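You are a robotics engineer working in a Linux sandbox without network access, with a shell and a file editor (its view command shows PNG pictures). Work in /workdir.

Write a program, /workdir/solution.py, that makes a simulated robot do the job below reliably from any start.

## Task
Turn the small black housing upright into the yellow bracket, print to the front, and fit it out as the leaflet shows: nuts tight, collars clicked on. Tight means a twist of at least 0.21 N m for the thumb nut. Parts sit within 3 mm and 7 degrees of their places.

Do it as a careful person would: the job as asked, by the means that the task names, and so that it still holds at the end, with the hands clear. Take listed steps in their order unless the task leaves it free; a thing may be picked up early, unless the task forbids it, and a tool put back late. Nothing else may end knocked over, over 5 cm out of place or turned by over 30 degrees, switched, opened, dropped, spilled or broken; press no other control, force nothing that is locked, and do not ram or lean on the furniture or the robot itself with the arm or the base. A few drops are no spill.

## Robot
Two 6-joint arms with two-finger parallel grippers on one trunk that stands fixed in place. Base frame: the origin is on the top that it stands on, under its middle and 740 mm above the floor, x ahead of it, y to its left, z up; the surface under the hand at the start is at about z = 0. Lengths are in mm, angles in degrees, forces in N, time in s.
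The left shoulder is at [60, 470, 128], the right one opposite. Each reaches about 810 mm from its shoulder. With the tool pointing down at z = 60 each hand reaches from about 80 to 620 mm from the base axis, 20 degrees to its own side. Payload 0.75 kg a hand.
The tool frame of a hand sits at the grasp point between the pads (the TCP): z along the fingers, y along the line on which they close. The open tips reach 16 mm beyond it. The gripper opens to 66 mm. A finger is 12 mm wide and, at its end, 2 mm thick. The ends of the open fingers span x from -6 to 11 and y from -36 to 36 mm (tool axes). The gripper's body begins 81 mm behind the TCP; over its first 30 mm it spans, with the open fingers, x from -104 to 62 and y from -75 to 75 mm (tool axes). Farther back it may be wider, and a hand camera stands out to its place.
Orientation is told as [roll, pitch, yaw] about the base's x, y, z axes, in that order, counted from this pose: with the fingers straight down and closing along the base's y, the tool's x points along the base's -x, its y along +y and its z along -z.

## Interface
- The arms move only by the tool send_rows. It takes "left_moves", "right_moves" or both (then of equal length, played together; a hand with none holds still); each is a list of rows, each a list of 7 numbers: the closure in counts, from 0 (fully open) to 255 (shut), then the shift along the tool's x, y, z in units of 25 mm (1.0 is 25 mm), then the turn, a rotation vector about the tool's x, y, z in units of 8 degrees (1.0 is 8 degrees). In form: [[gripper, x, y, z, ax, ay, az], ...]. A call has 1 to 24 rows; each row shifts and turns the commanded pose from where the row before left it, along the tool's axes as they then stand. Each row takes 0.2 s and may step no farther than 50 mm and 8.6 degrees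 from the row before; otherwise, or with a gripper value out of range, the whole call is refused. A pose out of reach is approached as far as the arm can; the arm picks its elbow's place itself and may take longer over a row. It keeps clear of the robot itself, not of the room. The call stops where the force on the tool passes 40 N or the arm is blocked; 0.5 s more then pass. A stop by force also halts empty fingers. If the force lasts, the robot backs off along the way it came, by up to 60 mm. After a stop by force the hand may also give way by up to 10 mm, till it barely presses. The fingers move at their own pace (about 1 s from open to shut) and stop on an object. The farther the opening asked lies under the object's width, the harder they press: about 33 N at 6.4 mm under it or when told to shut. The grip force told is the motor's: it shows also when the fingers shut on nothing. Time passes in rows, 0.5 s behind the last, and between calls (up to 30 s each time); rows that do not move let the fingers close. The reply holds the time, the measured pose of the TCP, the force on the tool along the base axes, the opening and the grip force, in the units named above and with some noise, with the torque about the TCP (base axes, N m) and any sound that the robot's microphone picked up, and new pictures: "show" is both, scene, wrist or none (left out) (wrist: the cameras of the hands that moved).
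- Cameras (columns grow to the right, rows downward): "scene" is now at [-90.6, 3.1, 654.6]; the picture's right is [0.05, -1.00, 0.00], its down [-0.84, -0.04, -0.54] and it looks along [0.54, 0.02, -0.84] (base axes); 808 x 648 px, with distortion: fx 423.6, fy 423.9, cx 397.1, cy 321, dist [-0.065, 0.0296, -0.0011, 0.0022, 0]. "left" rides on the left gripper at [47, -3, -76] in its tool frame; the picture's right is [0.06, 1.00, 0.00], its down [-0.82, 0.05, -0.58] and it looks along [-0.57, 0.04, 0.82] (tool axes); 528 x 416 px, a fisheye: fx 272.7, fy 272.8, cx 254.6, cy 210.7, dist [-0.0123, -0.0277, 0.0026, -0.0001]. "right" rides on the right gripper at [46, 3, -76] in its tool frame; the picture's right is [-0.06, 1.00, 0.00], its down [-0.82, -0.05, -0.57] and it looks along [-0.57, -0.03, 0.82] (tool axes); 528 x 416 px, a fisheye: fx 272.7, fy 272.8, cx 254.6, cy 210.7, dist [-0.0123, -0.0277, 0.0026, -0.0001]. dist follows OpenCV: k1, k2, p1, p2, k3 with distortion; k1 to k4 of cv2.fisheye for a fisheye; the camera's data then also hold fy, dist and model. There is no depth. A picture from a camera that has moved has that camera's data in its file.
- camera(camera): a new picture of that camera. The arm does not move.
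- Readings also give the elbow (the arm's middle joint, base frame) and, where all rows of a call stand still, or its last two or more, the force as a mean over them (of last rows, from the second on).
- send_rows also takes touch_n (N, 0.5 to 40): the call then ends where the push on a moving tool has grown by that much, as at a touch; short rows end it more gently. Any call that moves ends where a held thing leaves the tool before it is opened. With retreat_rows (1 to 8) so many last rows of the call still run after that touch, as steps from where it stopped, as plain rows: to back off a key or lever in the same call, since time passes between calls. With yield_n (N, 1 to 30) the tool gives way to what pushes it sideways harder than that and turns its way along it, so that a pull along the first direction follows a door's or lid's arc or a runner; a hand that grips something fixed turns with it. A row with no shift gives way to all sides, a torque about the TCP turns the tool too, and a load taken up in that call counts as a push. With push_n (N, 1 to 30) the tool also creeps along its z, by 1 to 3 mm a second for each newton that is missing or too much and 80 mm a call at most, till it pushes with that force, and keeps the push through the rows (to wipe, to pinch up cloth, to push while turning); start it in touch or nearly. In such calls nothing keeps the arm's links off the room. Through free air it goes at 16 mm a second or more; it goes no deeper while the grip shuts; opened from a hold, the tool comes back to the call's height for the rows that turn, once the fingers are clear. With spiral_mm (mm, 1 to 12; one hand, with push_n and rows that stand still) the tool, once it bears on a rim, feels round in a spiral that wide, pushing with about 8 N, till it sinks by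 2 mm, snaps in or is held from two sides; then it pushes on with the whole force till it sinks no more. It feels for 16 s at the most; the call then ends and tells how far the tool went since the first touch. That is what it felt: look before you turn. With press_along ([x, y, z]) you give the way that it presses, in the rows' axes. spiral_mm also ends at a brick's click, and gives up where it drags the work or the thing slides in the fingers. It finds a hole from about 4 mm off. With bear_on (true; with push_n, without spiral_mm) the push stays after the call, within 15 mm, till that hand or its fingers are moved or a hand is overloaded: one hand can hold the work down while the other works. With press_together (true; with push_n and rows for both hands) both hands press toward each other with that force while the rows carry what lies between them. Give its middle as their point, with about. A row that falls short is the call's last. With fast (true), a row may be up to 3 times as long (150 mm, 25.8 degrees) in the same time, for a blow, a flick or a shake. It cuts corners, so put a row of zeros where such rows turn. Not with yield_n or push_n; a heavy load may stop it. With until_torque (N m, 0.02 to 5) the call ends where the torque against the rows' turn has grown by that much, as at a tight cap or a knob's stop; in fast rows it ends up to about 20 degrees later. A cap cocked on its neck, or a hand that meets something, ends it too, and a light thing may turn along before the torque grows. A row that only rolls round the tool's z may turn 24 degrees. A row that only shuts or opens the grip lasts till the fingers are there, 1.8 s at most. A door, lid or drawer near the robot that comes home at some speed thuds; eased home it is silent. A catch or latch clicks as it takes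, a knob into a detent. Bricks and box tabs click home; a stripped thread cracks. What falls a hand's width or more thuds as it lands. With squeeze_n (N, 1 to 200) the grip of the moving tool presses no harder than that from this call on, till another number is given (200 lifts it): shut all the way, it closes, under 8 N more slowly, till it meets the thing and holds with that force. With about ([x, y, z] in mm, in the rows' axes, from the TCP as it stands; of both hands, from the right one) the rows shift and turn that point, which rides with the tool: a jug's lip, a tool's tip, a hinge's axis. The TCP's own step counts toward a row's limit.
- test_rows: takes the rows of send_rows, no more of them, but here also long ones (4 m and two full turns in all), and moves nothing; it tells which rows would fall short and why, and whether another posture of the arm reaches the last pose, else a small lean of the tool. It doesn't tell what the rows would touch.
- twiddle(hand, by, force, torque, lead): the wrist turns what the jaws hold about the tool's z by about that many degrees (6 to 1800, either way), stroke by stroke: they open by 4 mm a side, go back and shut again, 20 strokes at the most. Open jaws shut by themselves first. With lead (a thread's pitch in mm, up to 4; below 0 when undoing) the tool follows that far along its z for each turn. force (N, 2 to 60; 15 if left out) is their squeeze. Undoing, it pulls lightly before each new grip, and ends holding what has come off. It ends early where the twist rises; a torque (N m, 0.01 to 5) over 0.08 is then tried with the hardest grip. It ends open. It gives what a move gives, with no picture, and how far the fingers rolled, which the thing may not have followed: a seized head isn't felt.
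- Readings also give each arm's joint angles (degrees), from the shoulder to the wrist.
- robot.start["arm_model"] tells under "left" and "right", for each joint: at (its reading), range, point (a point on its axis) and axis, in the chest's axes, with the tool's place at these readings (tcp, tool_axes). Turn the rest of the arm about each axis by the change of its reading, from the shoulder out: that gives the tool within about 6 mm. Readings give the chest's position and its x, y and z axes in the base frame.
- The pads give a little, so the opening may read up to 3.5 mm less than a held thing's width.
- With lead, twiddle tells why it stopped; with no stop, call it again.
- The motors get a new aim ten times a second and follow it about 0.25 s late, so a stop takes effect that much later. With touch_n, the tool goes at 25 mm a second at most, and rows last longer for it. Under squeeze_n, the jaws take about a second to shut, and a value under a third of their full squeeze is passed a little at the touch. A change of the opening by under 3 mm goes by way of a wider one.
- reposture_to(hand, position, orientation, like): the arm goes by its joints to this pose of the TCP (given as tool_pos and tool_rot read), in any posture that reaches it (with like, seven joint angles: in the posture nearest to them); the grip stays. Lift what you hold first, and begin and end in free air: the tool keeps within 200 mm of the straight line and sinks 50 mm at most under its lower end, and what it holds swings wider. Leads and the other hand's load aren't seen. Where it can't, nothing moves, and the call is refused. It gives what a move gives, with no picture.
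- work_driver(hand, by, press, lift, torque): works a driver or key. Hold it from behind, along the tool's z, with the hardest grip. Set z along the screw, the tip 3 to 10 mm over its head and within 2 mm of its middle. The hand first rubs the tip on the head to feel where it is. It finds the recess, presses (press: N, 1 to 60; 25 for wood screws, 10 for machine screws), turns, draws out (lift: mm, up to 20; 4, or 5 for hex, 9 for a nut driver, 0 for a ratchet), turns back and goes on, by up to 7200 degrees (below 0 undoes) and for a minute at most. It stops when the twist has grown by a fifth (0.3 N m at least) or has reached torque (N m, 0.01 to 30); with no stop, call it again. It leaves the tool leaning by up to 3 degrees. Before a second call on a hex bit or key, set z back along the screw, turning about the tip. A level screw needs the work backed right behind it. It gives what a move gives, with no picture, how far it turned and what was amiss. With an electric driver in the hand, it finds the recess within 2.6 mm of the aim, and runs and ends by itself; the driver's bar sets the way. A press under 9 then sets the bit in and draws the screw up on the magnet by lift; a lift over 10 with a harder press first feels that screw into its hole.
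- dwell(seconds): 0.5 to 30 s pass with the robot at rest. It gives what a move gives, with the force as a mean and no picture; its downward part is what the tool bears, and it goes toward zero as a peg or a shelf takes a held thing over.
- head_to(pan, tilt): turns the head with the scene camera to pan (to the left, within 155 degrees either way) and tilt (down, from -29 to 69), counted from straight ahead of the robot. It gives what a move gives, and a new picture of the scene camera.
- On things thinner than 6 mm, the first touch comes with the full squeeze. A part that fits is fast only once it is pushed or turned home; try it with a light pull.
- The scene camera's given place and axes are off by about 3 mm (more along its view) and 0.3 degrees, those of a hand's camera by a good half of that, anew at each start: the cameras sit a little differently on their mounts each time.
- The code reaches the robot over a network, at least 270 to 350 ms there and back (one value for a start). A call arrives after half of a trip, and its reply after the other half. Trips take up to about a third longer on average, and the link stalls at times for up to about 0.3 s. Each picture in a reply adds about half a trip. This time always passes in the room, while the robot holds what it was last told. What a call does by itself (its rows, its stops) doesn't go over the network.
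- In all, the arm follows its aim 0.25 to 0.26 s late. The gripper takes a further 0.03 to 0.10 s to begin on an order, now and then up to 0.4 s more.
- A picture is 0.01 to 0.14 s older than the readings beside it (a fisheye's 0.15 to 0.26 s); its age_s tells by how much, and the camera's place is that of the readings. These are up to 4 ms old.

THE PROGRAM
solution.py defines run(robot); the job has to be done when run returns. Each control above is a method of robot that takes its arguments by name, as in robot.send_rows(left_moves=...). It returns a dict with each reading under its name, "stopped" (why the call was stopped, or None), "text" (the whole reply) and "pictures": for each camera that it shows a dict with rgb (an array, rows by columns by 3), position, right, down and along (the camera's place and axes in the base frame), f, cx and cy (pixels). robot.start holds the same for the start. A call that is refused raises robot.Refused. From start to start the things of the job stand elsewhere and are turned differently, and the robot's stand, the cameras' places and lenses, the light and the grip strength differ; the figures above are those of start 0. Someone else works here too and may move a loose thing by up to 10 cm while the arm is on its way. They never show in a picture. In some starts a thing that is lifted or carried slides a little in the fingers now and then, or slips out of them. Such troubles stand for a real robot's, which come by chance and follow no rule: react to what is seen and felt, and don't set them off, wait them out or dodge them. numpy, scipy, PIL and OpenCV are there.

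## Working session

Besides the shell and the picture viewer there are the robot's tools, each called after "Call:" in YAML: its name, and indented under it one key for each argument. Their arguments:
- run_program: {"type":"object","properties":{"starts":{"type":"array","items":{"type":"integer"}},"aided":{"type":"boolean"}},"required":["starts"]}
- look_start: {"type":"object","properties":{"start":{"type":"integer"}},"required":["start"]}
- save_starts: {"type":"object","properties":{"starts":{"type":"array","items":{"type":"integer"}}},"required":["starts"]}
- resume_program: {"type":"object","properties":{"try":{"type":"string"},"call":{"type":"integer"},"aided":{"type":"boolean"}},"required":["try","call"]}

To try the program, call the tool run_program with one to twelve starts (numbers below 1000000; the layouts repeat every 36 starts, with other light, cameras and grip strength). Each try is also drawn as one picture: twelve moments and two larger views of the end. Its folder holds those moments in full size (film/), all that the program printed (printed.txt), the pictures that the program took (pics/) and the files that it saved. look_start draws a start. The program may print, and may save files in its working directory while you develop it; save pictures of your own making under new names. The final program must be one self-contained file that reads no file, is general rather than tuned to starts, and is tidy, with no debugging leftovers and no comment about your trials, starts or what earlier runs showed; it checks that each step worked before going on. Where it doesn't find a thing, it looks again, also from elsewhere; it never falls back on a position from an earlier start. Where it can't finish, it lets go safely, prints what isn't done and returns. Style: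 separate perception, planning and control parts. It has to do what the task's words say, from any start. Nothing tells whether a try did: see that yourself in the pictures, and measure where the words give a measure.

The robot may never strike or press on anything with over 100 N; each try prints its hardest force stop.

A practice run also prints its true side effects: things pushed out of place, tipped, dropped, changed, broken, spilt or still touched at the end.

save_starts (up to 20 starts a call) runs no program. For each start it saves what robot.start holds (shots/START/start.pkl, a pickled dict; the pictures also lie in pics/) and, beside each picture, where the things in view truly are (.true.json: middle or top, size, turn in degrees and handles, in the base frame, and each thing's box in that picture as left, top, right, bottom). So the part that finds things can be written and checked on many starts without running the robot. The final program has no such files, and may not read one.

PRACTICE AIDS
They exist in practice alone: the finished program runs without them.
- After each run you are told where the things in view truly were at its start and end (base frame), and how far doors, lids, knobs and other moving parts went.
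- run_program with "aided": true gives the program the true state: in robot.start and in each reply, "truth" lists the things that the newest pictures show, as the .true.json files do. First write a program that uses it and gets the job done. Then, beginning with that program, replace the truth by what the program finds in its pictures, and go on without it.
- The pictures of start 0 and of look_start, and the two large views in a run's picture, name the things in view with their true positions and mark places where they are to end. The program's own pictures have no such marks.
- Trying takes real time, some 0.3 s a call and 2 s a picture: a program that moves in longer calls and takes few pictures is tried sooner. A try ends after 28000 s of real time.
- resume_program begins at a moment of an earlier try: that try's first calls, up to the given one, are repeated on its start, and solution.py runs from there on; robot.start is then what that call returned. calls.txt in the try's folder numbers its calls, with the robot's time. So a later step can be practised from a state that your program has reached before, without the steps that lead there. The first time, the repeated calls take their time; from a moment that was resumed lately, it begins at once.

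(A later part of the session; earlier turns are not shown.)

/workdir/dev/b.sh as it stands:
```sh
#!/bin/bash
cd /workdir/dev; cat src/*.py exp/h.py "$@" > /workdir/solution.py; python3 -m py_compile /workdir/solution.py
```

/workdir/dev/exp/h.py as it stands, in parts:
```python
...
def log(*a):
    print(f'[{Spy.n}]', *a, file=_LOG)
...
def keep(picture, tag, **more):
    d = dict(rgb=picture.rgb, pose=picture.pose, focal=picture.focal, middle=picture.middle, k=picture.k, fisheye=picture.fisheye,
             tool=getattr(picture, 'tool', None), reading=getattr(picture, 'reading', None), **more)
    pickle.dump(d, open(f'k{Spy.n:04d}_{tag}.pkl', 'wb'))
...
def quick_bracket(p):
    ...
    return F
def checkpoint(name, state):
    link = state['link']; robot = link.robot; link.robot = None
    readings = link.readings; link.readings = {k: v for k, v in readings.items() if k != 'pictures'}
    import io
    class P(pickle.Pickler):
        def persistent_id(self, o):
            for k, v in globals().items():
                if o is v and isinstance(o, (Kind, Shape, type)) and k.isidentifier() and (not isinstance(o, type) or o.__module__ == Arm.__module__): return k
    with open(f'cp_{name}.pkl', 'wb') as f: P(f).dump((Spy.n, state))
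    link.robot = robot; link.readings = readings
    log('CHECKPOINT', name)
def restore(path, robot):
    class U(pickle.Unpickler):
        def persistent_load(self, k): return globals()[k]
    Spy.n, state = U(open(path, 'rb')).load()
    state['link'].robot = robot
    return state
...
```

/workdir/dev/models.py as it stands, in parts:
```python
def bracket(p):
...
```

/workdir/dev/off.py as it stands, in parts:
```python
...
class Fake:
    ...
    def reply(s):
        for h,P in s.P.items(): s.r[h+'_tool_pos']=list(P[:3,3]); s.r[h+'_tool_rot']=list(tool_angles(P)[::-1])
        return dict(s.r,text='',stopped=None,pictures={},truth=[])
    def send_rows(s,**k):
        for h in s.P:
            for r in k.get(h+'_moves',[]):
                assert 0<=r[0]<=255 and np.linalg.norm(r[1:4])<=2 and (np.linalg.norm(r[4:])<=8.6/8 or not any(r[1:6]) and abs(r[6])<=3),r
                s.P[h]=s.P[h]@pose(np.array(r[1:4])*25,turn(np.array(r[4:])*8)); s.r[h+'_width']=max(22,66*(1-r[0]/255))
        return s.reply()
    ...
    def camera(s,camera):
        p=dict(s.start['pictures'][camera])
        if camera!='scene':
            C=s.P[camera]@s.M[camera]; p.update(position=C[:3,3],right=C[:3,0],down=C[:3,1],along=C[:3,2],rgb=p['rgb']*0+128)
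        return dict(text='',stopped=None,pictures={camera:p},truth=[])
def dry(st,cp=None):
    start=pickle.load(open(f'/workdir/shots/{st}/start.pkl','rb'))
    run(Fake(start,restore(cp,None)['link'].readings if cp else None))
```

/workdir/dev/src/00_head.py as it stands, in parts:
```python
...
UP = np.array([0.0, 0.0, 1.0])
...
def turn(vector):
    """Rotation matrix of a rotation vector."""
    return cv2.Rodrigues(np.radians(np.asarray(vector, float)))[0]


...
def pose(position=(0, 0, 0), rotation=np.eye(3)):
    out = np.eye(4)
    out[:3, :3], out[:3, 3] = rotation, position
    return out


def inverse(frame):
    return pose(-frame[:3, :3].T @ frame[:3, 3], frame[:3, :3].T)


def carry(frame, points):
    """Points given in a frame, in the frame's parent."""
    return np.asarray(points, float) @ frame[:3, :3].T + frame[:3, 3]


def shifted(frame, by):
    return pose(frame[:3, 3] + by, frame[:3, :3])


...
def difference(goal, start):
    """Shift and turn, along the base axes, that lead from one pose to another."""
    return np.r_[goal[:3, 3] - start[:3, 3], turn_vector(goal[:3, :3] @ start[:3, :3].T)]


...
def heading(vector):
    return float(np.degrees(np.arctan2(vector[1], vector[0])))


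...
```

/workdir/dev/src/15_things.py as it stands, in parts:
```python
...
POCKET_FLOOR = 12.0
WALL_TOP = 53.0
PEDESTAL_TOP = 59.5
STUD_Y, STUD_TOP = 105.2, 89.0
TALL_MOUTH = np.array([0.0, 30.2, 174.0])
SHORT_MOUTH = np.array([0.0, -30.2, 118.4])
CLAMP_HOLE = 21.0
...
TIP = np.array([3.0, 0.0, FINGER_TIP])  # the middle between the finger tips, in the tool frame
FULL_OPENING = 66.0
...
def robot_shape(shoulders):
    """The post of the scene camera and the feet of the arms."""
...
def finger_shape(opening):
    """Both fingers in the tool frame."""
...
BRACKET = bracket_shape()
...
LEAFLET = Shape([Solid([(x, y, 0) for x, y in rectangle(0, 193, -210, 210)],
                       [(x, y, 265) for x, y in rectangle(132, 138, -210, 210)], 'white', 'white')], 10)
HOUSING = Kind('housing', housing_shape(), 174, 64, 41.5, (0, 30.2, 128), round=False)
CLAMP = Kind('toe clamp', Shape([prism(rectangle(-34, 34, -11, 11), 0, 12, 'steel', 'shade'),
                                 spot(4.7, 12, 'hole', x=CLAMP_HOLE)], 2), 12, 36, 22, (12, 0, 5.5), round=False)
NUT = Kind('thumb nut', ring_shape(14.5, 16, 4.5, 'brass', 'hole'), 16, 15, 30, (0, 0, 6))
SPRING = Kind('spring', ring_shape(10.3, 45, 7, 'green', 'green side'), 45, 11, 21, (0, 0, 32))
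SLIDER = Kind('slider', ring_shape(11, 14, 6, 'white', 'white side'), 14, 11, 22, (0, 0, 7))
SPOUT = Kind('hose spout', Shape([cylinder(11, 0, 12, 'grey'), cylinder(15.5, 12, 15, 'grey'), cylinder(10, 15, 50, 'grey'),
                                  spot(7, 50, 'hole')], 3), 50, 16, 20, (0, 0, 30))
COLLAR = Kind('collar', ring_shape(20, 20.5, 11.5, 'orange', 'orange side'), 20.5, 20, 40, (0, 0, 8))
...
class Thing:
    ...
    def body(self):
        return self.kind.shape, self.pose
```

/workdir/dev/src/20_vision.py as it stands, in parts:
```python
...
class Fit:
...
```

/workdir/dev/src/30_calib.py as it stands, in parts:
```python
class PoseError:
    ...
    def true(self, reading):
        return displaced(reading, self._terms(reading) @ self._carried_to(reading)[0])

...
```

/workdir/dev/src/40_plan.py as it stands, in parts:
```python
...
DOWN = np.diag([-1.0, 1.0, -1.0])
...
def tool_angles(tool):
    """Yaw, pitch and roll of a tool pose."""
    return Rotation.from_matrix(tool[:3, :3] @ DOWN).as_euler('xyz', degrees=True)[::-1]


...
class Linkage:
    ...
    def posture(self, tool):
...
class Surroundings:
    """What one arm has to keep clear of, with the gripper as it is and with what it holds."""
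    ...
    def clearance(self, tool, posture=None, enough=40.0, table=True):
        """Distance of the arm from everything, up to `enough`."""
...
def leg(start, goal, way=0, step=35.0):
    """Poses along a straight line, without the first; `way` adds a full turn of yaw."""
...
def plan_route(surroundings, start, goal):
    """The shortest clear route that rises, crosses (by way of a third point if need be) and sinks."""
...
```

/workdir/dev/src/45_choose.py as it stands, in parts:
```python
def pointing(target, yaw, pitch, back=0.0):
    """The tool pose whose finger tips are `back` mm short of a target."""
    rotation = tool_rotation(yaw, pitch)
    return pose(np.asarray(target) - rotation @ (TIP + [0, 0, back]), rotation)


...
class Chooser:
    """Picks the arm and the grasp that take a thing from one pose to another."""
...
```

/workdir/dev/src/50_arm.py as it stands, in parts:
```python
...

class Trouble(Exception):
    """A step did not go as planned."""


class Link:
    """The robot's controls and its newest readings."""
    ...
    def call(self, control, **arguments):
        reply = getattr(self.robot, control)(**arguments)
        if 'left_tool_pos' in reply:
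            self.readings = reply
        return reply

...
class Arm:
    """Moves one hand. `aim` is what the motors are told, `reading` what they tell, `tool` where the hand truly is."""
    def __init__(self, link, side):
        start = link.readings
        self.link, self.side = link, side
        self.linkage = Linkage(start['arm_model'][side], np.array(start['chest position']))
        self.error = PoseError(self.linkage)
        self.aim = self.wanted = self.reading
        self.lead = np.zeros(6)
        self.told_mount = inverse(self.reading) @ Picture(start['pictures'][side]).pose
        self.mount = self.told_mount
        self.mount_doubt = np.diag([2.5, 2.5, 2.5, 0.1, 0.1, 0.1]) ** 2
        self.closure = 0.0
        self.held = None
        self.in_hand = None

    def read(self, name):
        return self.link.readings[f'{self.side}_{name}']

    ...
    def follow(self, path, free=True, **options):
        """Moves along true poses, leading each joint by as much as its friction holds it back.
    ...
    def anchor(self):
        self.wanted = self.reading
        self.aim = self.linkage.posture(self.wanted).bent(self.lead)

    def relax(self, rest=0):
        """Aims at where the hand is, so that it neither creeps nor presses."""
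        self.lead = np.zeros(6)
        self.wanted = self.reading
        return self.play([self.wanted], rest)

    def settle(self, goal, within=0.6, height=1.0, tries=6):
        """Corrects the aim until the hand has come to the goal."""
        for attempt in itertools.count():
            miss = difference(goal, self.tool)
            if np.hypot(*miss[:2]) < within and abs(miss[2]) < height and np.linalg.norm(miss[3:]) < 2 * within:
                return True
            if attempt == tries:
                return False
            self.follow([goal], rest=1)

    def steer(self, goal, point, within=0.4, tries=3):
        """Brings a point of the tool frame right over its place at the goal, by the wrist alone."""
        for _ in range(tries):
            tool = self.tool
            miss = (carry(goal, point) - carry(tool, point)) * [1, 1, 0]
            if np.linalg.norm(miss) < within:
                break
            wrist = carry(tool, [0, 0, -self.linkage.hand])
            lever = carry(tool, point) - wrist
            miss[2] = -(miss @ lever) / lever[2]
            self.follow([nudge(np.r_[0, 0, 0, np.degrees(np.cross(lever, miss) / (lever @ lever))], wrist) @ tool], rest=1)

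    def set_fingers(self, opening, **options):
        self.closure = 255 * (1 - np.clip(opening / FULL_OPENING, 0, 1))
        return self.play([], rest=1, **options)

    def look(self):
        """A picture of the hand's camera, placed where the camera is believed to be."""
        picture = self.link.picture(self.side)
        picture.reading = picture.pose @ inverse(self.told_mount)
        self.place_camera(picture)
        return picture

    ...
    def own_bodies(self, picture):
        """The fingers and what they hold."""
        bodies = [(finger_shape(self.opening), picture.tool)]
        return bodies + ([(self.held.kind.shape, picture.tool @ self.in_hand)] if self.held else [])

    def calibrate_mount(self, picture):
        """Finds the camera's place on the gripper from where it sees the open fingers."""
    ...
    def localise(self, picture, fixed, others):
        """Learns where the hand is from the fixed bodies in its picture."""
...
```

```bash
cd /workdir/dev; cat > src/60_job.py <<'E'
# ======================================================================================
# Control: the job
# ======================================================================================

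class Job:
    def __init__(self, robot):
        self.link = Link(robot)
        self.arms = {side: Arm(self.link, side) for side in ('left', 'right')}
        self.bench = Bench(robot_shape([arm.linkage.shoulder for arm in self.arms.values()]))

    # ---- moving about

    def go(self, arm, goal, rest=0):
        """Takes a clear route to a tool pose."""
        load = (arm.held.kind.shape, arm.in_hand) if arm.held else None
        opening = max(arm.opening, FULL_OPENING * (1 - arm.closure / 255))
        path = plan_route(Surroundings(arm.linkage, self.bench.bodies(arm.held), opening, load), arm.tool, goal)
        if path is None:
            raise Trouble('there is no clear route')
        arm.parked = False
        reply = arm.follow(path, rest=rest)
        arm.check_load()
        if reply['short']:
            raise Trouble('the arm was stopped on its way')

    def park(self, *arms):
        for arm in arms or self.arms.values():
            if not arm.parked:
                self.go(arm, parking_pose(arm.linkage))
                arm.parked = True

    def observe(self, arm):
        """A picture from a hand at rest, whose pose is corrected by the bracket in it."""
        arm.relax()
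        picture = arm.look()
        fit = arm.localise(picture, self.bench.landmarks(), self.bench.clutter(arm.held))
        log('localise', round(fit.score, 2), fit.count, fit.step)
        return picture

    def calibrate(self, arm):
        """Learns the arm's errors from a few views of the bracket."""
        self.park(*(other for other in self.arms.values() if other is not arm))
        good = 0
        for goal in calibration_views(Surroundings(arm.linkage, self.bench.bodies(), FULL_OPENING), self.bench.bracket):
            self.go(arm, goal, rest=1)
            arm.relax()
            picture = arm.look()
            arm.calibrate_mount(picture)
            fit = arm.localise(picture, self.bench.landmarks(), self.bench.clutter())
            log('calibrate', arm.side, arm.mount[:3, 3], round(fit.score, 2), fit.count, fit.step)
            keep(picture, 'cal', B=self.bench.bracket)
            good += fit.score > 0.7
            if good == 4:
                return
        if good < 2:
            raise Trouble(f'the {arm.side} hand does not find the bracket')

    # ---- picking up and putting down

    def measure(self, arm, thing):
        """Where the hand sees a thing on the table."""
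        picture = self.observe(arm)
        fit = fit_resting(picture, thing, self.bench.bodies(thing) + arm.own_bodies(picture))
        log('measure', thing.kind.name, round(fit.score, 2), fit.count, fit.step)
        keep(picture, 'measure', B=self.bench.bracket, thing=fit.motion @ thing.pose, kind=thing.kind.name, w=arm.opening)
        if fit.score < 0.45:
            raise Trouble(f'the {thing.kind.name} is not where it was')
        return fit.motion @ thing.pose

    def measure_load(self, arm, picture):
        """Corrects the pose of the held thing in the hand."""
        fit = fit_held(picture, arm.held.kind, arm.in_hand, [(finger_shape(arm.opening), picture.tool)] + self.bench.bodies(arm.held))
        log('load', round(fit.score, 2), fit.count, (fit.step.reshape(2, 3) @ picture.tool[:3, :3]).ravel())
        if fit.score > 0.35:
            arm.in_hand = inverse(picture.tool) @ fit.motion @ picture.tool @ arm.in_hand
        keep(picture, 'load', B=self.bench.bracket, thing=picture.tool @ arm.in_hand, kind=arm.held.kind.name, w=arm.opening, H=self.bench.housing and self.bench.housing.pose)

    def pick(self, arm, thing, grasp):
        kind = thing.kind
        arm.closure = closure_for(kind.width + 20)
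        self.go(arm, shifted(thing.pose @ grasp, 42 * UP), rest=1)
        seen = self.measure(arm, thing)
        goal = seen @ grasp
        arm.lower(goal, (12, 4, 0))
        miss = difference(goal, arm.tool)
        log('at grasp', miss)
        if np.linalg.norm(miss[:3]) > 3.5:
            raise Trouble(f'the fingers did not get round the {kind.name}')
        arm.relax()
        arm.set_fingers(0)
        log('closed', arm.opening, difference(goal, arm.tool))
        if abs(arm.opening - kind.width) > 5:
            raise Trouble(f'the fingers missed the {kind.name}')
        arm.held, arm.in_hand = thing, inverse(arm.tool) @ seen
        arm.in_hand[1, 3] -= carry(arm.in_hand, kind.grip)[1]
        arm.rise(30)
        arm.check_load()

    def let_go(self, arm, rise):
        """Opens a little and draws the fingers off the held thing."""
        thing, arm.held = arm.held, None
        arm.relax()
        arm.set_fingers(thing.kind.width + 10)
        arm.anchor()
        arm.rise(rise)

    def set_down(self, arm, goal):
        """Stands the held thing on the table."""
        thing = arm.held
        self.go(arm, shifted(goal, 26 * UP) @ inverse(arm.in_hand), rest=1)
        self.measure_load(arm, self.observe(arm))
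        tool = goal @ inverse(arm.in_hand)
        arm.lower(tool, (14, 7))
        arm.press(tool, 7)
        log('down', difference(arm.tool @ arm.in_hand, goal), arm.read('force'))
        thing.pose = shifted(goal, difference(arm.tool @ arm.in_hand, goal)[:3] * [1, 1, 0])
        self.let_go(arm, thing.kind.height - thing.kind.grip[2] + 18)

    def bring(self, step):
        """Gets a part for a step into a hand, by way of a stop on the table if need be. Returns the arm and the goal."""
        for _ in range(4):
            thing, plan = self.bench.plan(step, {side: arm.linkage for side, arm in self.arms.items()})
            if not plan:
                raise Trouble(f'no {step.kind.name} can be reached')
            log('PLAN', step.name, thing.pose[:3, 3], [(t.side, tool_angles(t.grasp), t.goal[:3, 3], round(t.effort)) for t in plan])
            arm = self.arms[plan[0].side]
            self.park(*(other for other in self.arms.values() if other is not arm))
            self.pick(arm, thing, plan[0].grasp)
            if len(plan) == 1:
                return arm, plan[0].goal
            self.set_down(arm, plan[0].goal)
        raise Trouble(f'the {step.kind.name} does not get to its place')

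    # ---- fitting

    def align(self, arm, step, goal):
        """Holds the part just over its place, lined up by the camera. Returns the tool pose for the part's place."""
        clear = step.entry + 5
        self.go(arm, shifted(goal, (clear + 16) * UP) @ inverse(arm.in_hand), rest=1)
        for heights in ((clear + 8, clear + 3), (clear,)):
            picture = self.observe(arm)
            self.measure_load(arm, picture)
            if step.on_housing:
                fit = fit_housing(picture, self.bench.housing, arm.own_bodies(picture) + self.bench.bodies(self.bench.housing, arm.held))
                log('housing', round(fit.score, 2), fit.count, fit.step)
                if fit.score > 0.5:
                    self.bench.housing.pose, goal = fit.motion @ self.bench.housing.pose, fit.motion @ goal
            tool = goal @ inverse(arm.in_hand)
            arm.lower(tool, heights)
            log('hover', difference(shifted(tool, heights[-1] * UP), arm.tool))
        point = carry(arm.in_hand, step.point)
        arm.steer(tool, point)
        log('steered', carry(tool, point) - carry(arm.tool, point))
        return tool


E
python3 - <<'E'
s=open('/workdir/dev/src/50_arm.py').read()
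a=s.index("    def settle("); b=s.index("    def steer(")
s=s[:a]+'''    def lower(self, goal, heights):
        """Comes down toward a goal in stages; each stage makes up for the miss of the one before."""
        for height in heights:
            self.follow(leg(self.tool, shifted(goal, height * UP), step=16), rest=1)

    def press(self, goal, beyond, rest=1):
        """Goes straight down to a goal and aims past it; the soft joints turn that into a light push."""
        start = self.error.true(self.wanted)
        path = leg(start, shifted(start, (goal[2, 3] - beyond - start[2, 3]) * UP), step=5)
        return self.follow(path, free=False, rest=rest)

    def rise(self, height):
        return self.follow(leg(self.tool, shifted(self.tool, height * UP), step=12))

    def check_load(self):
        if self.held and self.opening < self.held.kind.width - 6:
            name, self.held = self.held.kind.name, None
            raise Trouble(f'the {name} has slipped out')

'''+s[b:]
s=s.replace("self.closure = 255 * (1 - np.clip(opening / FULL_OPENING, 0, 1))","self.closure = closure_for(opening)")
s=s.replace("class Trouble(","def closure_for(opening):\n    return 255 * (1 - np.clip(opening / FULL_OPENING, 0, 1))\n\n\nclass Trouble(")
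s=s.replace("        self.in_hand = None\n","        self.in_hand = None\n        self.parked = False\n")
open('/workdir/dev/src/50_arm.py','w').write(s)
E
cat > src/25_locate.py <<'E'
def fit_resting(picture, thing, others):
    """Fits a thing that rests on the table; its height is left a little free, for the camera's is not sure."""
    turning = 0.01 if thing.kind.round and thing.pose[2, 2] > 0.9 else 3.0
    return fit_edges(picture, [thing.body], others, thing.pose[:3, 3], [6, 6, 2.5, 0.3, 0.3, turning], search=18)


def fit_held(picture, kind, in_hand, others):
    """Fits a thing between the fingers, where it may have slid along them or turned about their line."""
    axes = np.kron(np.eye(2), picture.tool[:3, :3])
    spread = axes @ np.diag([2, 0.5, 2, 1, 3, 1]) ** 2 @ axes.T
    return fit_edges(picture, [(kind.shape, picture.tool @ in_hand)], others, carry(picture.tool, TIP), spread, search=8)


def fit_housing(picture, housing, others):
    return fit_edges(picture, [housing.body], others, housing.pose[:3, 3], [0.5, 0.5, 0.3, 0.2, 0.3, 0.4], reaches=(4, 2.5, 2))


E
cat > src/47_bench.py <<'E'
@dataclass(eq=False)
class Step:
    """One part to be fitted."""
    name: str
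    kind: Kind
    place: np.ndarray     # the pose in which the hand leaves it, in the frame of the bracket or the housing
    entry: float          # how far above that it first meets what it goes into or onto
    on_housing: bool = False
    point: tuple = (0, 0, 0)  # the point of the part that has to be lined up best
    pitches: dict = field(default_factory=lambda: ANY_PITCH)


def assembly_steps():
    """The leaflet's steps in their order."""
    sides = (('right', -1), ('left', 1))
    towers = (('short', SHORT_MOUTH), ('tall', TALL_MOUTH))
    steps = [Step('housing', HOUSING, pose(POCKET_FLOOR * UP), WALL_TOP - POCKET_FLOOR, pitches={-10: 0, 0: 1, -20: 2, 10: 3, -30: 5})]
    steps += [Step(f'{name} toe clamp', CLAMP, pose([0, s * (STUD_Y - CLAMP_HOLE), PEDESTAL_TOP], turn(90 * s * UP)),
                   STUD_TOP - PEDESTAL_TOP, point=(CLAMP_HOLE, 0, 0)) for name, s in sides]
    steps += [Step(f'{name} thumb nut', NUT, pose([0, s * STUD_Y, STUD_TOP - 3]), 3, pitches={0: 0}) for name, s in sides]
    steps += [Step('spring', SPRING, pose(TALL_MOUTH - 24 * UP), 24, True), Step('slider', SLIDER, pose(TALL_MOUTH - 6 * UP), 6, True)]
    steps += [Step(f'{name} spout', SPOUT, pose(mouth - 12 * UP), 12, True) for name, mouth in towers]
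    steps += [Step(f'{name} collar', COLLAR, pose(mouth - 12 * UP), 50, True) for name, mouth in towers]
    return steps


class Bench:
    """What is known of the things on the table."""

    def __init__(self, robot):
        self.robot = robot
        self.bracket = None
        self.leaflet = None
        self.loose = []
        self.fitted = {}

    @property
    def housing(self):
        return self.fitted.get('housing')

    def landmarks(self):
        return [(BRACKET, self.bracket)]

    def clutter(self, *without):
        return [thing.body for thing in [*self.loose, *self.fitted.values()] if thing not in without]

    def bodies(self, *without):
        fixtures = [(self.robot, pose()), (BRACKET, self.bracket), (LEAFLET, self.leaflet)]
        return [body for body in fixtures if body[1] is not None] + self.clutter(*without)

    def goal(self, step):
        return (self.housing.pose if step.on_housing else self.bracket) @ step.place

    def plan(self, step, linkages):
        """The loose part that is easiest to bring to a step's place, and the transfers for it."""
        options = [(thing, Chooser(linkages, self.bodies(thing), thing.kind).plan(thing.pose, self.goal(step), step.pitches, step.entry + 20))
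                   for thing in self.loose if thing.kind is step.kind]
        return min((option for option in options if option[1]), default=(None, []),
                   key=lambda option: sum(transfer.effort + 8 for transfer in option[1]))


def parking_pose(linkage):
    """Out of the scene camera's and the other arm's way."""
    return pose(linkage.shoulder + [240, 0, 130], DOWN)


def calibration_views(surroundings, bracket):
    """Tool poses from which the hand's camera sees the bracket in different ways."""
    shoulder = surroundings.linkage.shoulder
    side, ahead = np.sign(shoulder[1]), heading(bracket[:3, 3] - shoulder)
    for yaw, pitch, back, along in ((0, -20, 170, 30), (55, -15, 120, 60), (-40, -35, 110, 0), (0, 0, 100, 80),
                                    (-60, 0, 110, 90), (30, -30, 150, 30), (-20, -25, 130, 70), (20, -10, 140, 90)):
        view = pointing(carry(bracket, [0, along * side, 50]), ahead + yaw * side, pitch, back)
        if surroundings.linkage.posture(view).slack > 5 and surroundings.clearance(view) > 30:
            yield view


E
python3 - <<'E'
s=open('/workdir/dev/exp/h.py').read()
a=s.index("def checkpoint"); 
s=s[:a]+s[a:].replace("state['link']","state.link")
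s+='''
def truth_survey(job):
    p = job.link.picture('scene'); tr = job.link.robot.truth; keep(p, 'scene', truth=tr)
    b = job.bench
    if b.bracket is None:
        b.bracket = quick_bracket(p)
        for t in tr:
            if t['name'] == 'leaflet': b.leaflet = pose([*t['centre'][:2], 0], turn([0, 0, t['yaw'] + 90])) @ pose([-96.5, 0, 0])
        b.loose = [t for t in map(truth_thing, tr) if t]
    log('TRUTH', [(t['name'][-6:], t['centre'], t['yaw'], t['tilt']) for t in tr if t['centre'][2] > 40 and t['name'] != 'leaflet' or t['tilt']])
def where(a, tool, tag):
    log(tag, 'off', difference(a.tool, tool), 'F', a.read('force'), 'T', a.read('torque'), 'w', a.opening, 't', a.link.readings['t'])
def done(job, step, thing, frame):
    job.bench.loose.remove(thing); thing.pose = frame; job.bench.fitted[step.name] = thing
def start_job(robot):
    job = Job(robot)
    for a in job.arms.values(): a.follow(leg(a.tool, parking_pose(a.linkage))); a.parked = True
    truth_survey(job)
    for s in ('right', 'left'): job.calibrate(job.arms[s])
    return job
def simple(job, step, beyond=7):
    arm, goal = job.bring(step); thing = arm.held
    tool = job.align(arm, step, goal)
    checkpoint(step.name.replace(' ', '_') + '_over', job)
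    arm.press(tool, beyond); where(arm, tool, 'pressed')
    job.measure_load(arm, job.observe(arm))
    done(job, step, thing, arm.tool @ arm.in_hand if thing.kind is HOUSING else goal)
    job.let_go(arm, thing.kind.height - thing.kind.grip[2] + 25)
    checkpoint(step.name.replace(' ', '_'), job)
'''
open('/workdir/dev/exp/h.py','w').write(s)
s=open('/workdir/dev/off.py').read()
s=s.replace("restore(cp,None)['link']","restore(cp,None).link").replace("return dict(text='',stopped=None,pictures={camera:p},truth=[])","return dict(text='',stopped=None,pictures={camera:p},truth=s.truth)")
s=s.replace("def dry(st,cp=None):","""_fit=fit_edges
def fit_edges(p,bodies,*a,**k):
    if not p.fisheye: return _fit(p,bodies,*a,**k)
    return Fit(pose(),1.,100,np.eye(6)*10,np.zeros(6),np.zeros(6))
_sf=Arm.set_fingers
_pick=Job.pick
def pick(self,arm,thing,*a,**k):
    Fake.w[arm.side]=thing.kind.width; return _pick(self,arm,thing,*a,**k)
Job.pick=pick
Fake.w=dict(left=22,right=22)
def dry(st,cp=None):
    import json; Fake.truth=json.load(open(f'/workdir/shots/{st}/pics/000_scene.true.json'))['things']""").replace("max(22,66*","max(s.w[h],66*").replace("pictures={},truth=[])","pictures={})")
open('/workdir/dev/off.py','w').write(s)
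E
cat > exp/x5.py <<'E'
def experiment(robot):
    job = start_job(robot); steps = assembly_steps()
    for step in steps[:3]: simple(job, step)
    job.park(); truth_survey(job)
    step = steps[3]
    arm, goal = job.bring(step); thing = arm.held
    tool = job.align(arm, step, goal)
    checkpoint('nut_over', job)
    arm.press(tool, 7); where(arm, tool, 'pressed'); keep(arm.look(), 'nuton')
    checkpoint('nut_on', job)
    for by in (90, 360, 1800):
        r = job.link.call('twiddle', hand=arm.side, by=by, force=15, torque=0.3, lead=1.25); where(arm, tool, 'twiddled')
        keep(arm.look(), 'tw'); truth_survey(job)
E
./b.sh exp/x5.py; python3 -c "
exec(open('/workdir/dev/off.py').read()); dry(0)"; grep -v -e localise -e 'load 1' -e hover -e calibrate /tmp/off/log.txt | tail -40
```

```text
Traceback (most recent call last):
  File "/workdir/solution.py", line 1344, in run
    try: experiment(Spy(robot))
         ~~~~~~~~~~^^^^^^^^^^^^
  File "/workdir/solution.py", line 1378, in experiment
    for step in steps[:3]: simple(job, step)
                           ~~~~~~^^^^^^^^^^^
  File "/workdir/solution.py", line 1368, in simple
    arm, goal = job.bring(step); thing = arm.held
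                ~~~~~~~~~^^^^^^
  File "/workdir/solution.py", line 1243, in bring
    self.pick(arm, thing, plan[0].grasp)
    ~~~~~~~~~^^^^^^^^^^^^^^^^^^^^^^^^^^^
  File "<string>", line 33, in pick
  File "/workdir/solution.py", line 1203, in pick
    raise Trouble(f'the fingers did not get round the {kind.name}')
Trouble: the fingers did not get round the toe clamp

[3] bracket [301.6  49.6   0. ] -0.07 0.9949011490644084
[3] TRUTH [('ousing', [348.0, 332.0, 19.0], -86.0, 90)]
[28] PLAN housing [261.2 325.9  19. ] [('left', array([  0., -48.,   0.]), array([290., 320.,   0.]), 11), ('left', array([  0., -10.,   0.]), array([301.6,  49.6,  12. ]), 6)]
[31] measure housing 1.0 100 [0. 0. 0. 0. 0. 0.]
[34] at grasp [ 0.4  1.3 -0.  -0.   0.   0.2]
[36] closed 41.5 [-2.7  1.7 -7.3  0.2  1.1 -0.1]
[43] down [-0.2  0.1 -7.  -0.   0.  -0. ] [0.5, 0.3, 0.0]
[46] PLAN housing [289.8 320.1   0. ] [('left', array([  0., -10.,   0.]), array([301.6,  49.6,  12. ]), 6)]
[49] measure housing 1.0 100 [0. 0. 0. 0. 0. 0.]
[52] at grasp [ 0.1  0.1  0.   0.1 -0.  -0.3]
[54] closed 41.5 [-0.7  0.7 -4.6  0.4  0.7  0. ]
[66] steered [  1.5   0.7 -45.9]
[66] CHECKPOINT housing_over
[67] pressed off [  0.3  -0.3 -21.2   1.6   0.8  -0. ] F [0.5, 0.3, 0.0] T [-0.01, 0.03, -0.02] w 41.5 t 0.0
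[72] CHECKPOINT housing
[72] PLAN right toe clamp [ 527. -281.    0.] [('right', array([  0., -12.,   0.]), array([301.5, -34.6,  59.5]), 12)]
[76] measure toe clamp 1.0 100 [0. 0. 0. 0. 0. 0.]
[79] at grasp [ 3.5  2.7  3.9  0.  -0.8  0.3]
[79] Traceback (most recent call last):
  File "/workdir/solution.py", line 1344, in run
    try: experiment(Spy(robot))
         ~~~~~~~~~~^^^^^^^^^^^^
  File "/workdir/solution.py", line 1378, in experiment
    for step in steps[:3]: simple(job, step)
                           ~~~~~~^^^^^^^^^^^
  File "/workdir/solution.py", line 1368, in simple
    arm, goal = job.bring(step); thing = arm.held
                ~~~~~~~~~^^^^^^
  File "/workdir/solution.py", line 1243, in bring
    self.pick(arm, thing, plan[0].grasp)
    ~~~~~~~~~^^^^^^^^^^^^^^^^^^^^^^^^^^^
  File "<string>", line 33, in pick
  File "/workdir/solution.py", line 1203, in pick
    raise Trouble(f'the fingers did not get round the {kind.name}')
Trouble: the fingers did not get round the toe clamp
```

```bash
cd /workdir/dev; ls -la . src exp; wc -l src/*.py; cat src/00_head.py src/10_shapes.py src/15_things.py
```

```text
.:
total 3084
drwxr-xr-x 4 agent agent   4096 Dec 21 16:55 .
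drwxr-xr-x 8 agent agent   4096 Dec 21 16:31 ..
-rwxr-xr-x 1 agent agent    123 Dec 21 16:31 b.sh
-rw-r--r-- 1 agent agent   2641 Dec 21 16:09 ba0.py
-rw-r--r-- 1 agent agent   2982 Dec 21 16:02 base0.py
-rw-r--r-- 1 agent agent 403744 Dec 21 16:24 cal.pkl
-rw-r--r-- 1 agent agent   1476 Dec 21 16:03 cam0.py
drwxr-xr-x 2 agent agent   4096 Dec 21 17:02 exp
-rw-r--r-- 1 agent agent   1125 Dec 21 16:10 fing.py
-rw-r--r-- 1 agent agent   4458 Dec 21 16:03 l0.py
-rw-r--r-- 1 agent agent 587485 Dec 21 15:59 m0.jpg
-rw-r--r-- 1 agent agent 589757 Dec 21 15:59 m1.jpg
-rw-r--r-- 1 agent agent 591184 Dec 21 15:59 m2.jpg
-rw-r--r-- 1 agent agent   3559 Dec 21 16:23 models.py
-rw-r--r-- 1 agent agent    982 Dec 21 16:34 mont.py
-rw-r--r-- 1 agent agent   2220 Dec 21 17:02 off.py
-rw-r--r-- 1 agent agent    154 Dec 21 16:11 pre.py
drwxr-xr-x 2 agent agent   4096 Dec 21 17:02 src
-rw-r--r-- 1 agent agent    569 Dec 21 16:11 t1.py
-rw-r--r-- 1 agent agent   1152 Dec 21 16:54 t10.py
-rw-r--r-- 1 agent agent   1893 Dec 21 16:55 t11.py
-rw-r--r-- 1 agent agent   1263 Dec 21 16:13 t2.py
-rw-r--r-- 1 agent agent    909 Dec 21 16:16 t3.py
-rw-r--r-- 1 agent agent   1621 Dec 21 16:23 t4.py
-rw-r--r-- 1 agent agent   2527 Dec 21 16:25 t5.py
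-rw-r--r-- 1 agent agent    750 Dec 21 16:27 t6.py
-rw-r--r-- 1 agent agent   2398 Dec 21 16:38 t7.py
-rw-r--r-- 1 agent agent   2412 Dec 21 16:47 t8.py
-rw-r--r-- 1 agent agent   1126 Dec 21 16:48 t9.py
-rw-r--r-- 1 agent agent   4475 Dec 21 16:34 tools.py
-rw-r--r-- 1 agent agent 492825 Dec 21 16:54 v.jpg
-rw-r--r-- 1 agent agent 367151 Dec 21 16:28 v2.jpg

exp:
total 44
drwxr-xr-x 2 agent agent 4096 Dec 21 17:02 .
drwxr-xr-x 4 agent agent 4096 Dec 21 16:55 ..
-rw-r--r-- 1 agent agent 7778 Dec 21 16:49 e1.py
-rw-r--r-- 1 agent agent 5512 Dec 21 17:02 h.py
-rw-r--r-- 1 agent agent 1031 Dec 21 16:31 x1.py
-rw-r--r-- 1 agent agent 1200 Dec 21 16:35 x2.py
-rw-r--r-- 1 agent agent 1851 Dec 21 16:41 x3.py
-rw-r--r-- 1 agent agent 1645 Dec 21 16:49 x4.py
-rw-r--r-- 1 agent agent  607 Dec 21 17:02 x5.py

src:
total 88
drwxr-xr-x 2 agent agent  4096 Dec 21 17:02 .
drwxr-xr-x 4 agent agent  4096 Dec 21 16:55 ..
-rw-r--r-- 1 agent agent  2229 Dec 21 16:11 00_head.py
-rw-r--r-- 1 agent agent  4104 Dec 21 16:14 10_shapes.py
-rw-r--r-- 1 agent agent  5406 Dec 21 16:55 15_things.py
-rw-r--r-- 1 agent agent 11859 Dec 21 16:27 20_vision.py
-rw-r--r-- 1 agent agent   909 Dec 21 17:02 25_locate.py
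-rw-r--r-- 1 agent agent  3029 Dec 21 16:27 30_calib.py
-rw-r--r-- 1 agent agent  8758 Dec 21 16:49 40_plan.py
-rw-r--r-- 1 agent agent  5780 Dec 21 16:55 45_choose.py
-rw-r--r-- 1 agent agent  3677 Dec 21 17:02 47_bench.py
-rw-r--r-- 1 agent agent  8082 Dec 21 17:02 50_arm.py
-rw-r--r-- 1 agent agent  7497 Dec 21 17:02 60_job.py
   80 src/00_head.py
   88 src/10_shapes.py
  107 src/15_things.py
  232 src/20_vision.py
   17 src/25_locate.py
   59 src/30_calib.py
  157 src/40_plan.py
  110 src/45_choose.py
   77 src/47_bench.py
  188 src/50_arm.py
  156 src/60_job.py
 1271 total
"""Assemble the cable guide: housing, toe clamps, thumb nuts, spring, slider, spouts and collars.

Lengths are in mm, angles in degrees, poses are 4 x 4 matrices in the base frame.
The file has four parts: geometry, perception, planning and control.
"""
import itertools
from dataclasses import dataclass, field

import cv2
import numpy as np
from scipy.spatial import ConvexHull
from scipy.spatial.transform import Rotation

# ======================================================================================
# Geometry: poses and the shapes of the things
# ======================================================================================

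UP = np.array([0.0, 0.0, 1.0])


def unit(v):
    v = np.asarray(v, float)
    return v / (np.linalg.norm(v, axis=-1, keepdims=True) + 1e-12)


def turn(vector):
    """Rotation matrix of a rotation vector."""
    return cv2.Rodrigues(np.radians(np.asarray(vector, float)))[0]


def turn_vector(matrix):
    return Rotation.from_matrix(matrix).as_rotvec(degrees=True)


def pose(position=(0, 0, 0), rotation=np.eye(3)):
    out = np.eye(4)
    out[:3, :3], out[:3, 3] = rotation, position
    return out


def inverse(frame):
    return pose(-frame[:3, :3].T @ frame[:3, 3], frame[:3, :3].T)


def carry(frame, points):
    """Points given in a frame, in the frame's parent."""
    return np.asarray(points, float) @ frame[:3, :3].T + frame[:3, 3]


def shifted(frame, by):
    return pose(frame[:3, 3] + by, frame[:3, :3])


def nudge(step, pivot):
    """Rigid motion of a shift step[:3] and a turn step[3:] about a pivot."""
    rotation = turn(step[3:])
    return pose(pivot + step[:3] - rotation @ pivot, rotation)


def difference(goal, start):
    """Shift and turn, along the base axes, that lead from one pose to another."""
    return np.r_[goal[:3, 3] - start[:3, 3], turn_vector(goal[:3, :3] @ start[:3, :3].T)]


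def displaced(frame, step):
    return pose(frame[:3, 3] + step[:3], turn(step[3:]) @ frame[:3, :3])


def heading(vector):
    return float(np.degrees(np.arctan2(vector[1], vector[0])))


def angle_between(a, b):
    return float(np.degrees(np.arccos(np.clip(unit(a) @ unit(b), -1, 1))))


def wrapped(angle):
    return (angle + 180) % 360 - 180


# Typical colours of the surfaces. Only their differences across an edge are used.
COLOURS = {
    'table': (175, 163, 138), 'shade': (80, 72, 56), 'hole': (12, 12, 12), 'finger': (26, 24, 22),
    'yellow': (190, 148, 18),
    'black': (48, 48, 50),
    'orange': (215, 70, 32), 'orange side': (140, 42, 18),
    'brass': (180, 150, 55), 'brass side': (105, 78, 22),
    'green': (50, 140, 65), 'green side': (28, 80, 34),
    'white': (235, 230, 222), 'white side': (165, 160, 148),
    'steel': (150, 150, 152), 'steel side': (105, 103, 98),
    'grey': (125, 127, 133), 'grey side': (66, 66, 66),
}
SURFACE = {name: index for index, name in enumerate(COLOURS)}


class Solid:
    """Convex body between two matching outlines; the faces that look along `face` have the colour `top`."""

    def __init__(self, lower, upper, top, side=None, face=UP):
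        lower, upper = np.asarray(lower, float), np.asarray(upper, float)
        self.corners = np.vstack([lower, upper])
        planes = np.unique(np.round(ConvexHull(self.corners).equations, 6), axis=0)
        self.normals, self.offsets = planes[:, :3], planes[:, 3]
        side = side or (top + ' side' if top + ' side' in SURFACE else top)
        self.surfaces = np.where(self.normals @ face > 0.6, SURFACE[top], SURFACE[side])
        self.edges = [(a, b) for ring in (lower, upper) for a, b in zip(ring, np.roll(ring, 1, 0))]
        self.edges += list(zip(lower, upper))
        self.centre = (self.corners.min(0) + self.corners.max(0)) / 2
        self.radius = np.linalg.norm(self.corners - self.centre, axis=1).max()

    def cast(self, origin, rays):
        """Indices of the rays that hit, with the distance and the surface met."""
        to_centre = self.centre - origin
        near = np.flatnonzero((rays @ to_centre) ** 2 > to_centre @ to_centre - self.radius ** 2)
        slope = rays[near] @ self.normals.T
        reach = -(self.normals @ origin + self.offsets) / np.where(np.abs(slope) < 1e-9, 1e-9, slope)
        entry = np.where(slope < -1e-9, reach, -np.inf)
        depth = entry.max(1)
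        hit = (depth > 0) & (depth < np.where(slope >= -1e-9, reach, np.inf).min(1))
        return near[hit], depth[hit], self.surfaces[entry[hit].argmax(1)]

    def distance(self, points):
        """A lower bound of the distance to points, negative inside."""
        return (points @ self.normals.T + self.offsets).max(1)


class Shape:
    """Union of solids, with sample points along their edges."""

    def __init__(self, solids, spacing):
        self.solids = solids
        points, tangents = [], []
        for a, b in (edge for solid in solids for edge in solid.edges):
            length = np.linalg.norm(b - a)
            if length > 0.3:
                count = max(1, round(length / spacing))
                points.append(a + np.outer((np.arange(count) + 0.5) / count, b - a))
                tangents.append(np.tile((b - a) / length, (count, 1)))
        self.points, self.tangents = np.vstack(points), np.vstack(tangents)


def prism(outline, low, high, top, side=None):
    return Solid([(x, y, low) for x, y in outline], [(x, y, high) for x, y in outline], top, side)


def rectangle(x0, x1, y0, y1):
    return [(x0, y0), (x1, y0), (x1, y1), (x0, y1)]


def arc(x, y, radius, start=0, end=360, count=32):
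    angles = np.radians(np.linspace(start, end, count, endpoint=end - start < 360))
    return list(zip(x + radius * np.cos(angles), y + radius * np.sin(angles)))


def cylinder(radius, low, high, top, side=None, y=0.0, x=0.0):
    return prism(arc(x, y, radius, count=32 if radius > 6 else 16), low, high, top, side)


def spot(radius, height, colour, y=0.0, x=0.0):
    """A round mark on a top face, such as the mouth of a hole."""
    return cylinder(radius, height - 0.1, height + radius * 0.002 + 0.02 / radius, colour, colour, y, x)


def slab(outline, front, back, top, side=None):
    """Prism along x with an outline in y and z; the face to the front has the colour `top`."""
    return Solid([(front, y, z) for y, z in outline], [(back, y, z) for y, z in outline], top, side, (-1, 0, 0))


# The bracket's frame: origin under its middle, FRONT toward -x. The housing's frame: origin in the
# middle of its underside, print toward -x, tall tower toward +y.
POCKET_FLOOR = 12.0
WALL_TOP = 53.0
PEDESTAL_TOP = 59.5
STUD_Y, STUD_TOP = 105.2, 89.0
TALL_MOUTH = np.array([0.0, 30.2, 174.0])
SHORT_MOUTH = np.array([0.0, -30.2, 118.4])
CLAMP_HOLE = 21.0
FINGER_TIP = 16.0
TIP = np.array([3.0, 0.0, FINGER_TIP])  # the middle between the finger tips, in the tool frame
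FULL_OPENING = 66.0


def bracket_shape():
    solids = [prism(rectangle(-49.6, 49.6, -134.4, 134.4), 1.4, 11.7, 'yellow')]
    for s in (-1, 1):
        solids += [prism(rectangle(-15.2, 15.2, s * 66, s * 122.1), 11.7, PEDESTAL_TOP, 'yellow'),
                   prism(rectangle(-23.7, 23.7, s * 51.5, s * 64.7), 11.7, WALL_TOP, 'yellow'),
                   prism(rectangle(s * 20, s * 23.7, -51.5, 51.5), 11.7, WALL_TOP - 0.5, 'yellow'),
                   cylinder(3.65, PEDESTAL_TOP, STUD_TOP, 'steel', 'steel', y=s * STUD_Y)]
        for t in (-1, 1):
            solids += [spot(4.5, 11.7, 'steel', s * 120.1, t * 35.8),
                       prism(rectangle(t * 12, t * 15.3, s * 67.3, s * 78), PEDESTAL_TOP, PEDESTAL_TOP + 4.5, 'yellow')]
    return Shape(solids, 4)


def housing_shape():
    wide, thick = 49.5, 18.7
    belly = arc(wide - 5.5, 5.5, 5.5, 270, 360, 4) + rectangle(-wide, wide, 0, 84.3)[2:] + arc(35 - wide, 35, 35, 180, 270, 9)
    solids = [slab(belly, -thick, thick, 'black'),
              slab(rectangle(10.7, wide, 84.3, 159.8), -thick, thick, 'black'),
              slab(rectangle(-wide, -10.7, 84.3, 104.1), -thick, thick, 'black'),
              slab(rectangle(-63.5, 63.5, 39.8, 47.3), -8.5, 8.5, 'black'),
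              slab(rectangle(-40.1, 38.9, 46, 78.8), -thick - 0.02, 0.1 - thick, 'orange', 'orange')]
    for _, y, z in (TALL_MOUTH, SHORT_MOUTH):
        solids += [cylinder(15.4, z - 14.3, z, 'black', y=y), spot(11.45, z, 'hole', y)]
    for s, z in ((1, 63), (1, 91), (1, 142), (-1, 63), (-1, 91)):
        solids.append(slab(rectangle(s * (wide - 1), s * (wide + 1.3), z - 6, z + 6), -7.3, 7.3, 'orange', 'orange'))
    return Shape(solids, 3)


def robot_shape(shoulders):
    """The post of the scene camera and the feet of the arms."""
    solids = [cylinder(50, 0, 45, 'grey'), cylinder(42, 45, 85, 'grey'),
              Solid([(x, y, 85) for x, y in arc(-4, 0, 25, count=12)], [(x, y, 600) for x, y in arc(-131, 0, 25, count=12)], 'grey')]
    for x, y, _ in shoulders:
        plate = [(x + a * s, y + b * t) for a, b in ((102, 26), (26, 102)) for s in (-1, 1) for t in (-1, 1)]
        plate.sort(key=lambda corner: heading(np.subtract(corner, (x, y))))
        solids += [prism(plate, 0, 20, 'black'), cylinder(70, 20, 80, 'black', y=y, x=x), cylinder(58, 80, 160, 'black', y=y, x=x),
                   prism(rectangle(x - 240, x - 50, y - 48, y + 48), 0, 80, 'black')]
    return Shape(solids, 50)


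def finger_shape(opening):
    """Both fingers in the tool frame."""
    solids = []
    for s in (-1, 1):
        def at(x, y, z):
            return x, s * (opening / 2 + y), z
        solids += [Solid([at(8.3, 0.5, FINGER_TIP), at(-1.7, 0.5, FINGER_TIP), at(-1.7, 2.2, FINGER_TIP), at(8.3, 2.2, FINGER_TIP)],
                         [at(20.3, 5, -45), at(-25, 7.3, -45), at(-25, 29.5, -45), at(20.3, 29.5, -45)], 'finger'),
                   prism(rectangle(-25, 25, s * (opening / 2 + 7.5), s * (opening / 2 + 45)), -75, -45, 'finger')]
    return Shape(solids, 3)


def ring_shape(radius, height, bore, colour, inside):
    return Shape([cylinder(radius, 0, height, colour), spot(bore, height, inside)], 3)


@dataclass(frozen=True, eq=False)
class Kind:
    """A sort of thing. Its frame has the origin in the middle of its underside."""
    name: str
    shape: Shape
    height: float
    radius: float         # of a circle round it, seen from above
    width: float = 0.0    # between the fingers
    grip: tuple = (0, 0, 0)  # the point that the middle of the finger tips goes to
    round: bool = True


BRACKET = bracket_shape()
# The leaflet stands like a tent. Its frame: origin under the middle of its lower front edge, print toward -x.
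LEAFLET = Shape([Solid([(x, y, 0) for x, y in rectangle(0, 193, -210, 210)],
                       [(x, y, 265) for x, y in rectangle(132, 138, -210, 210)], 'white', 'white')], 10)
HOUSING = Kind('housing', housing_shape(), 174, 64, 41.5, (0, 30.2, 128), round=False)
CLAMP = Kind('toe clamp', Shape([prism(rectangle(-34, 34, -11, 11), 0, 12, 'steel', 'shade'),
                                 spot(4.7, 12, 'hole', x=CLAMP_HOLE)], 2), 12, 36, 22, (12, 0, 5.5), round=False)
NUT = Kind('thumb nut', ring_shape(14.5, 16, 4.5, 'brass', 'hole'), 16, 15, 30, (0, 0, 6))
SPRING = Kind('spring', ring_shape(10.3, 45, 7, 'green', 'green side'), 45, 11, 21, (0, 0, 32))
SLIDER = Kind('slider', ring_shape(11, 14, 6, 'white', 'white side'), 14, 11, 22, (0, 0, 7))
SPOUT = Kind('hose spout', Shape([cylinder(11, 0, 12, 'grey'), cylinder(15.5, 12, 15, 'grey'), cylinder(10, 15, 50, 'grey'),
                                  spot(7, 50, 'hole')], 3), 50, 16, 20, (0, 0, 30))
COLLAR = Kind('collar', ring_shape(20, 20.5, 11.5, 'orange', 'orange side'), 20.5, 20, 40, (0, 0, 8))


@dataclass(eq=False)
class Thing:
    kind: Kind
    pose: np.ndarray

    @property
    def body(self):
        return self.kind.shape, self.pose
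```

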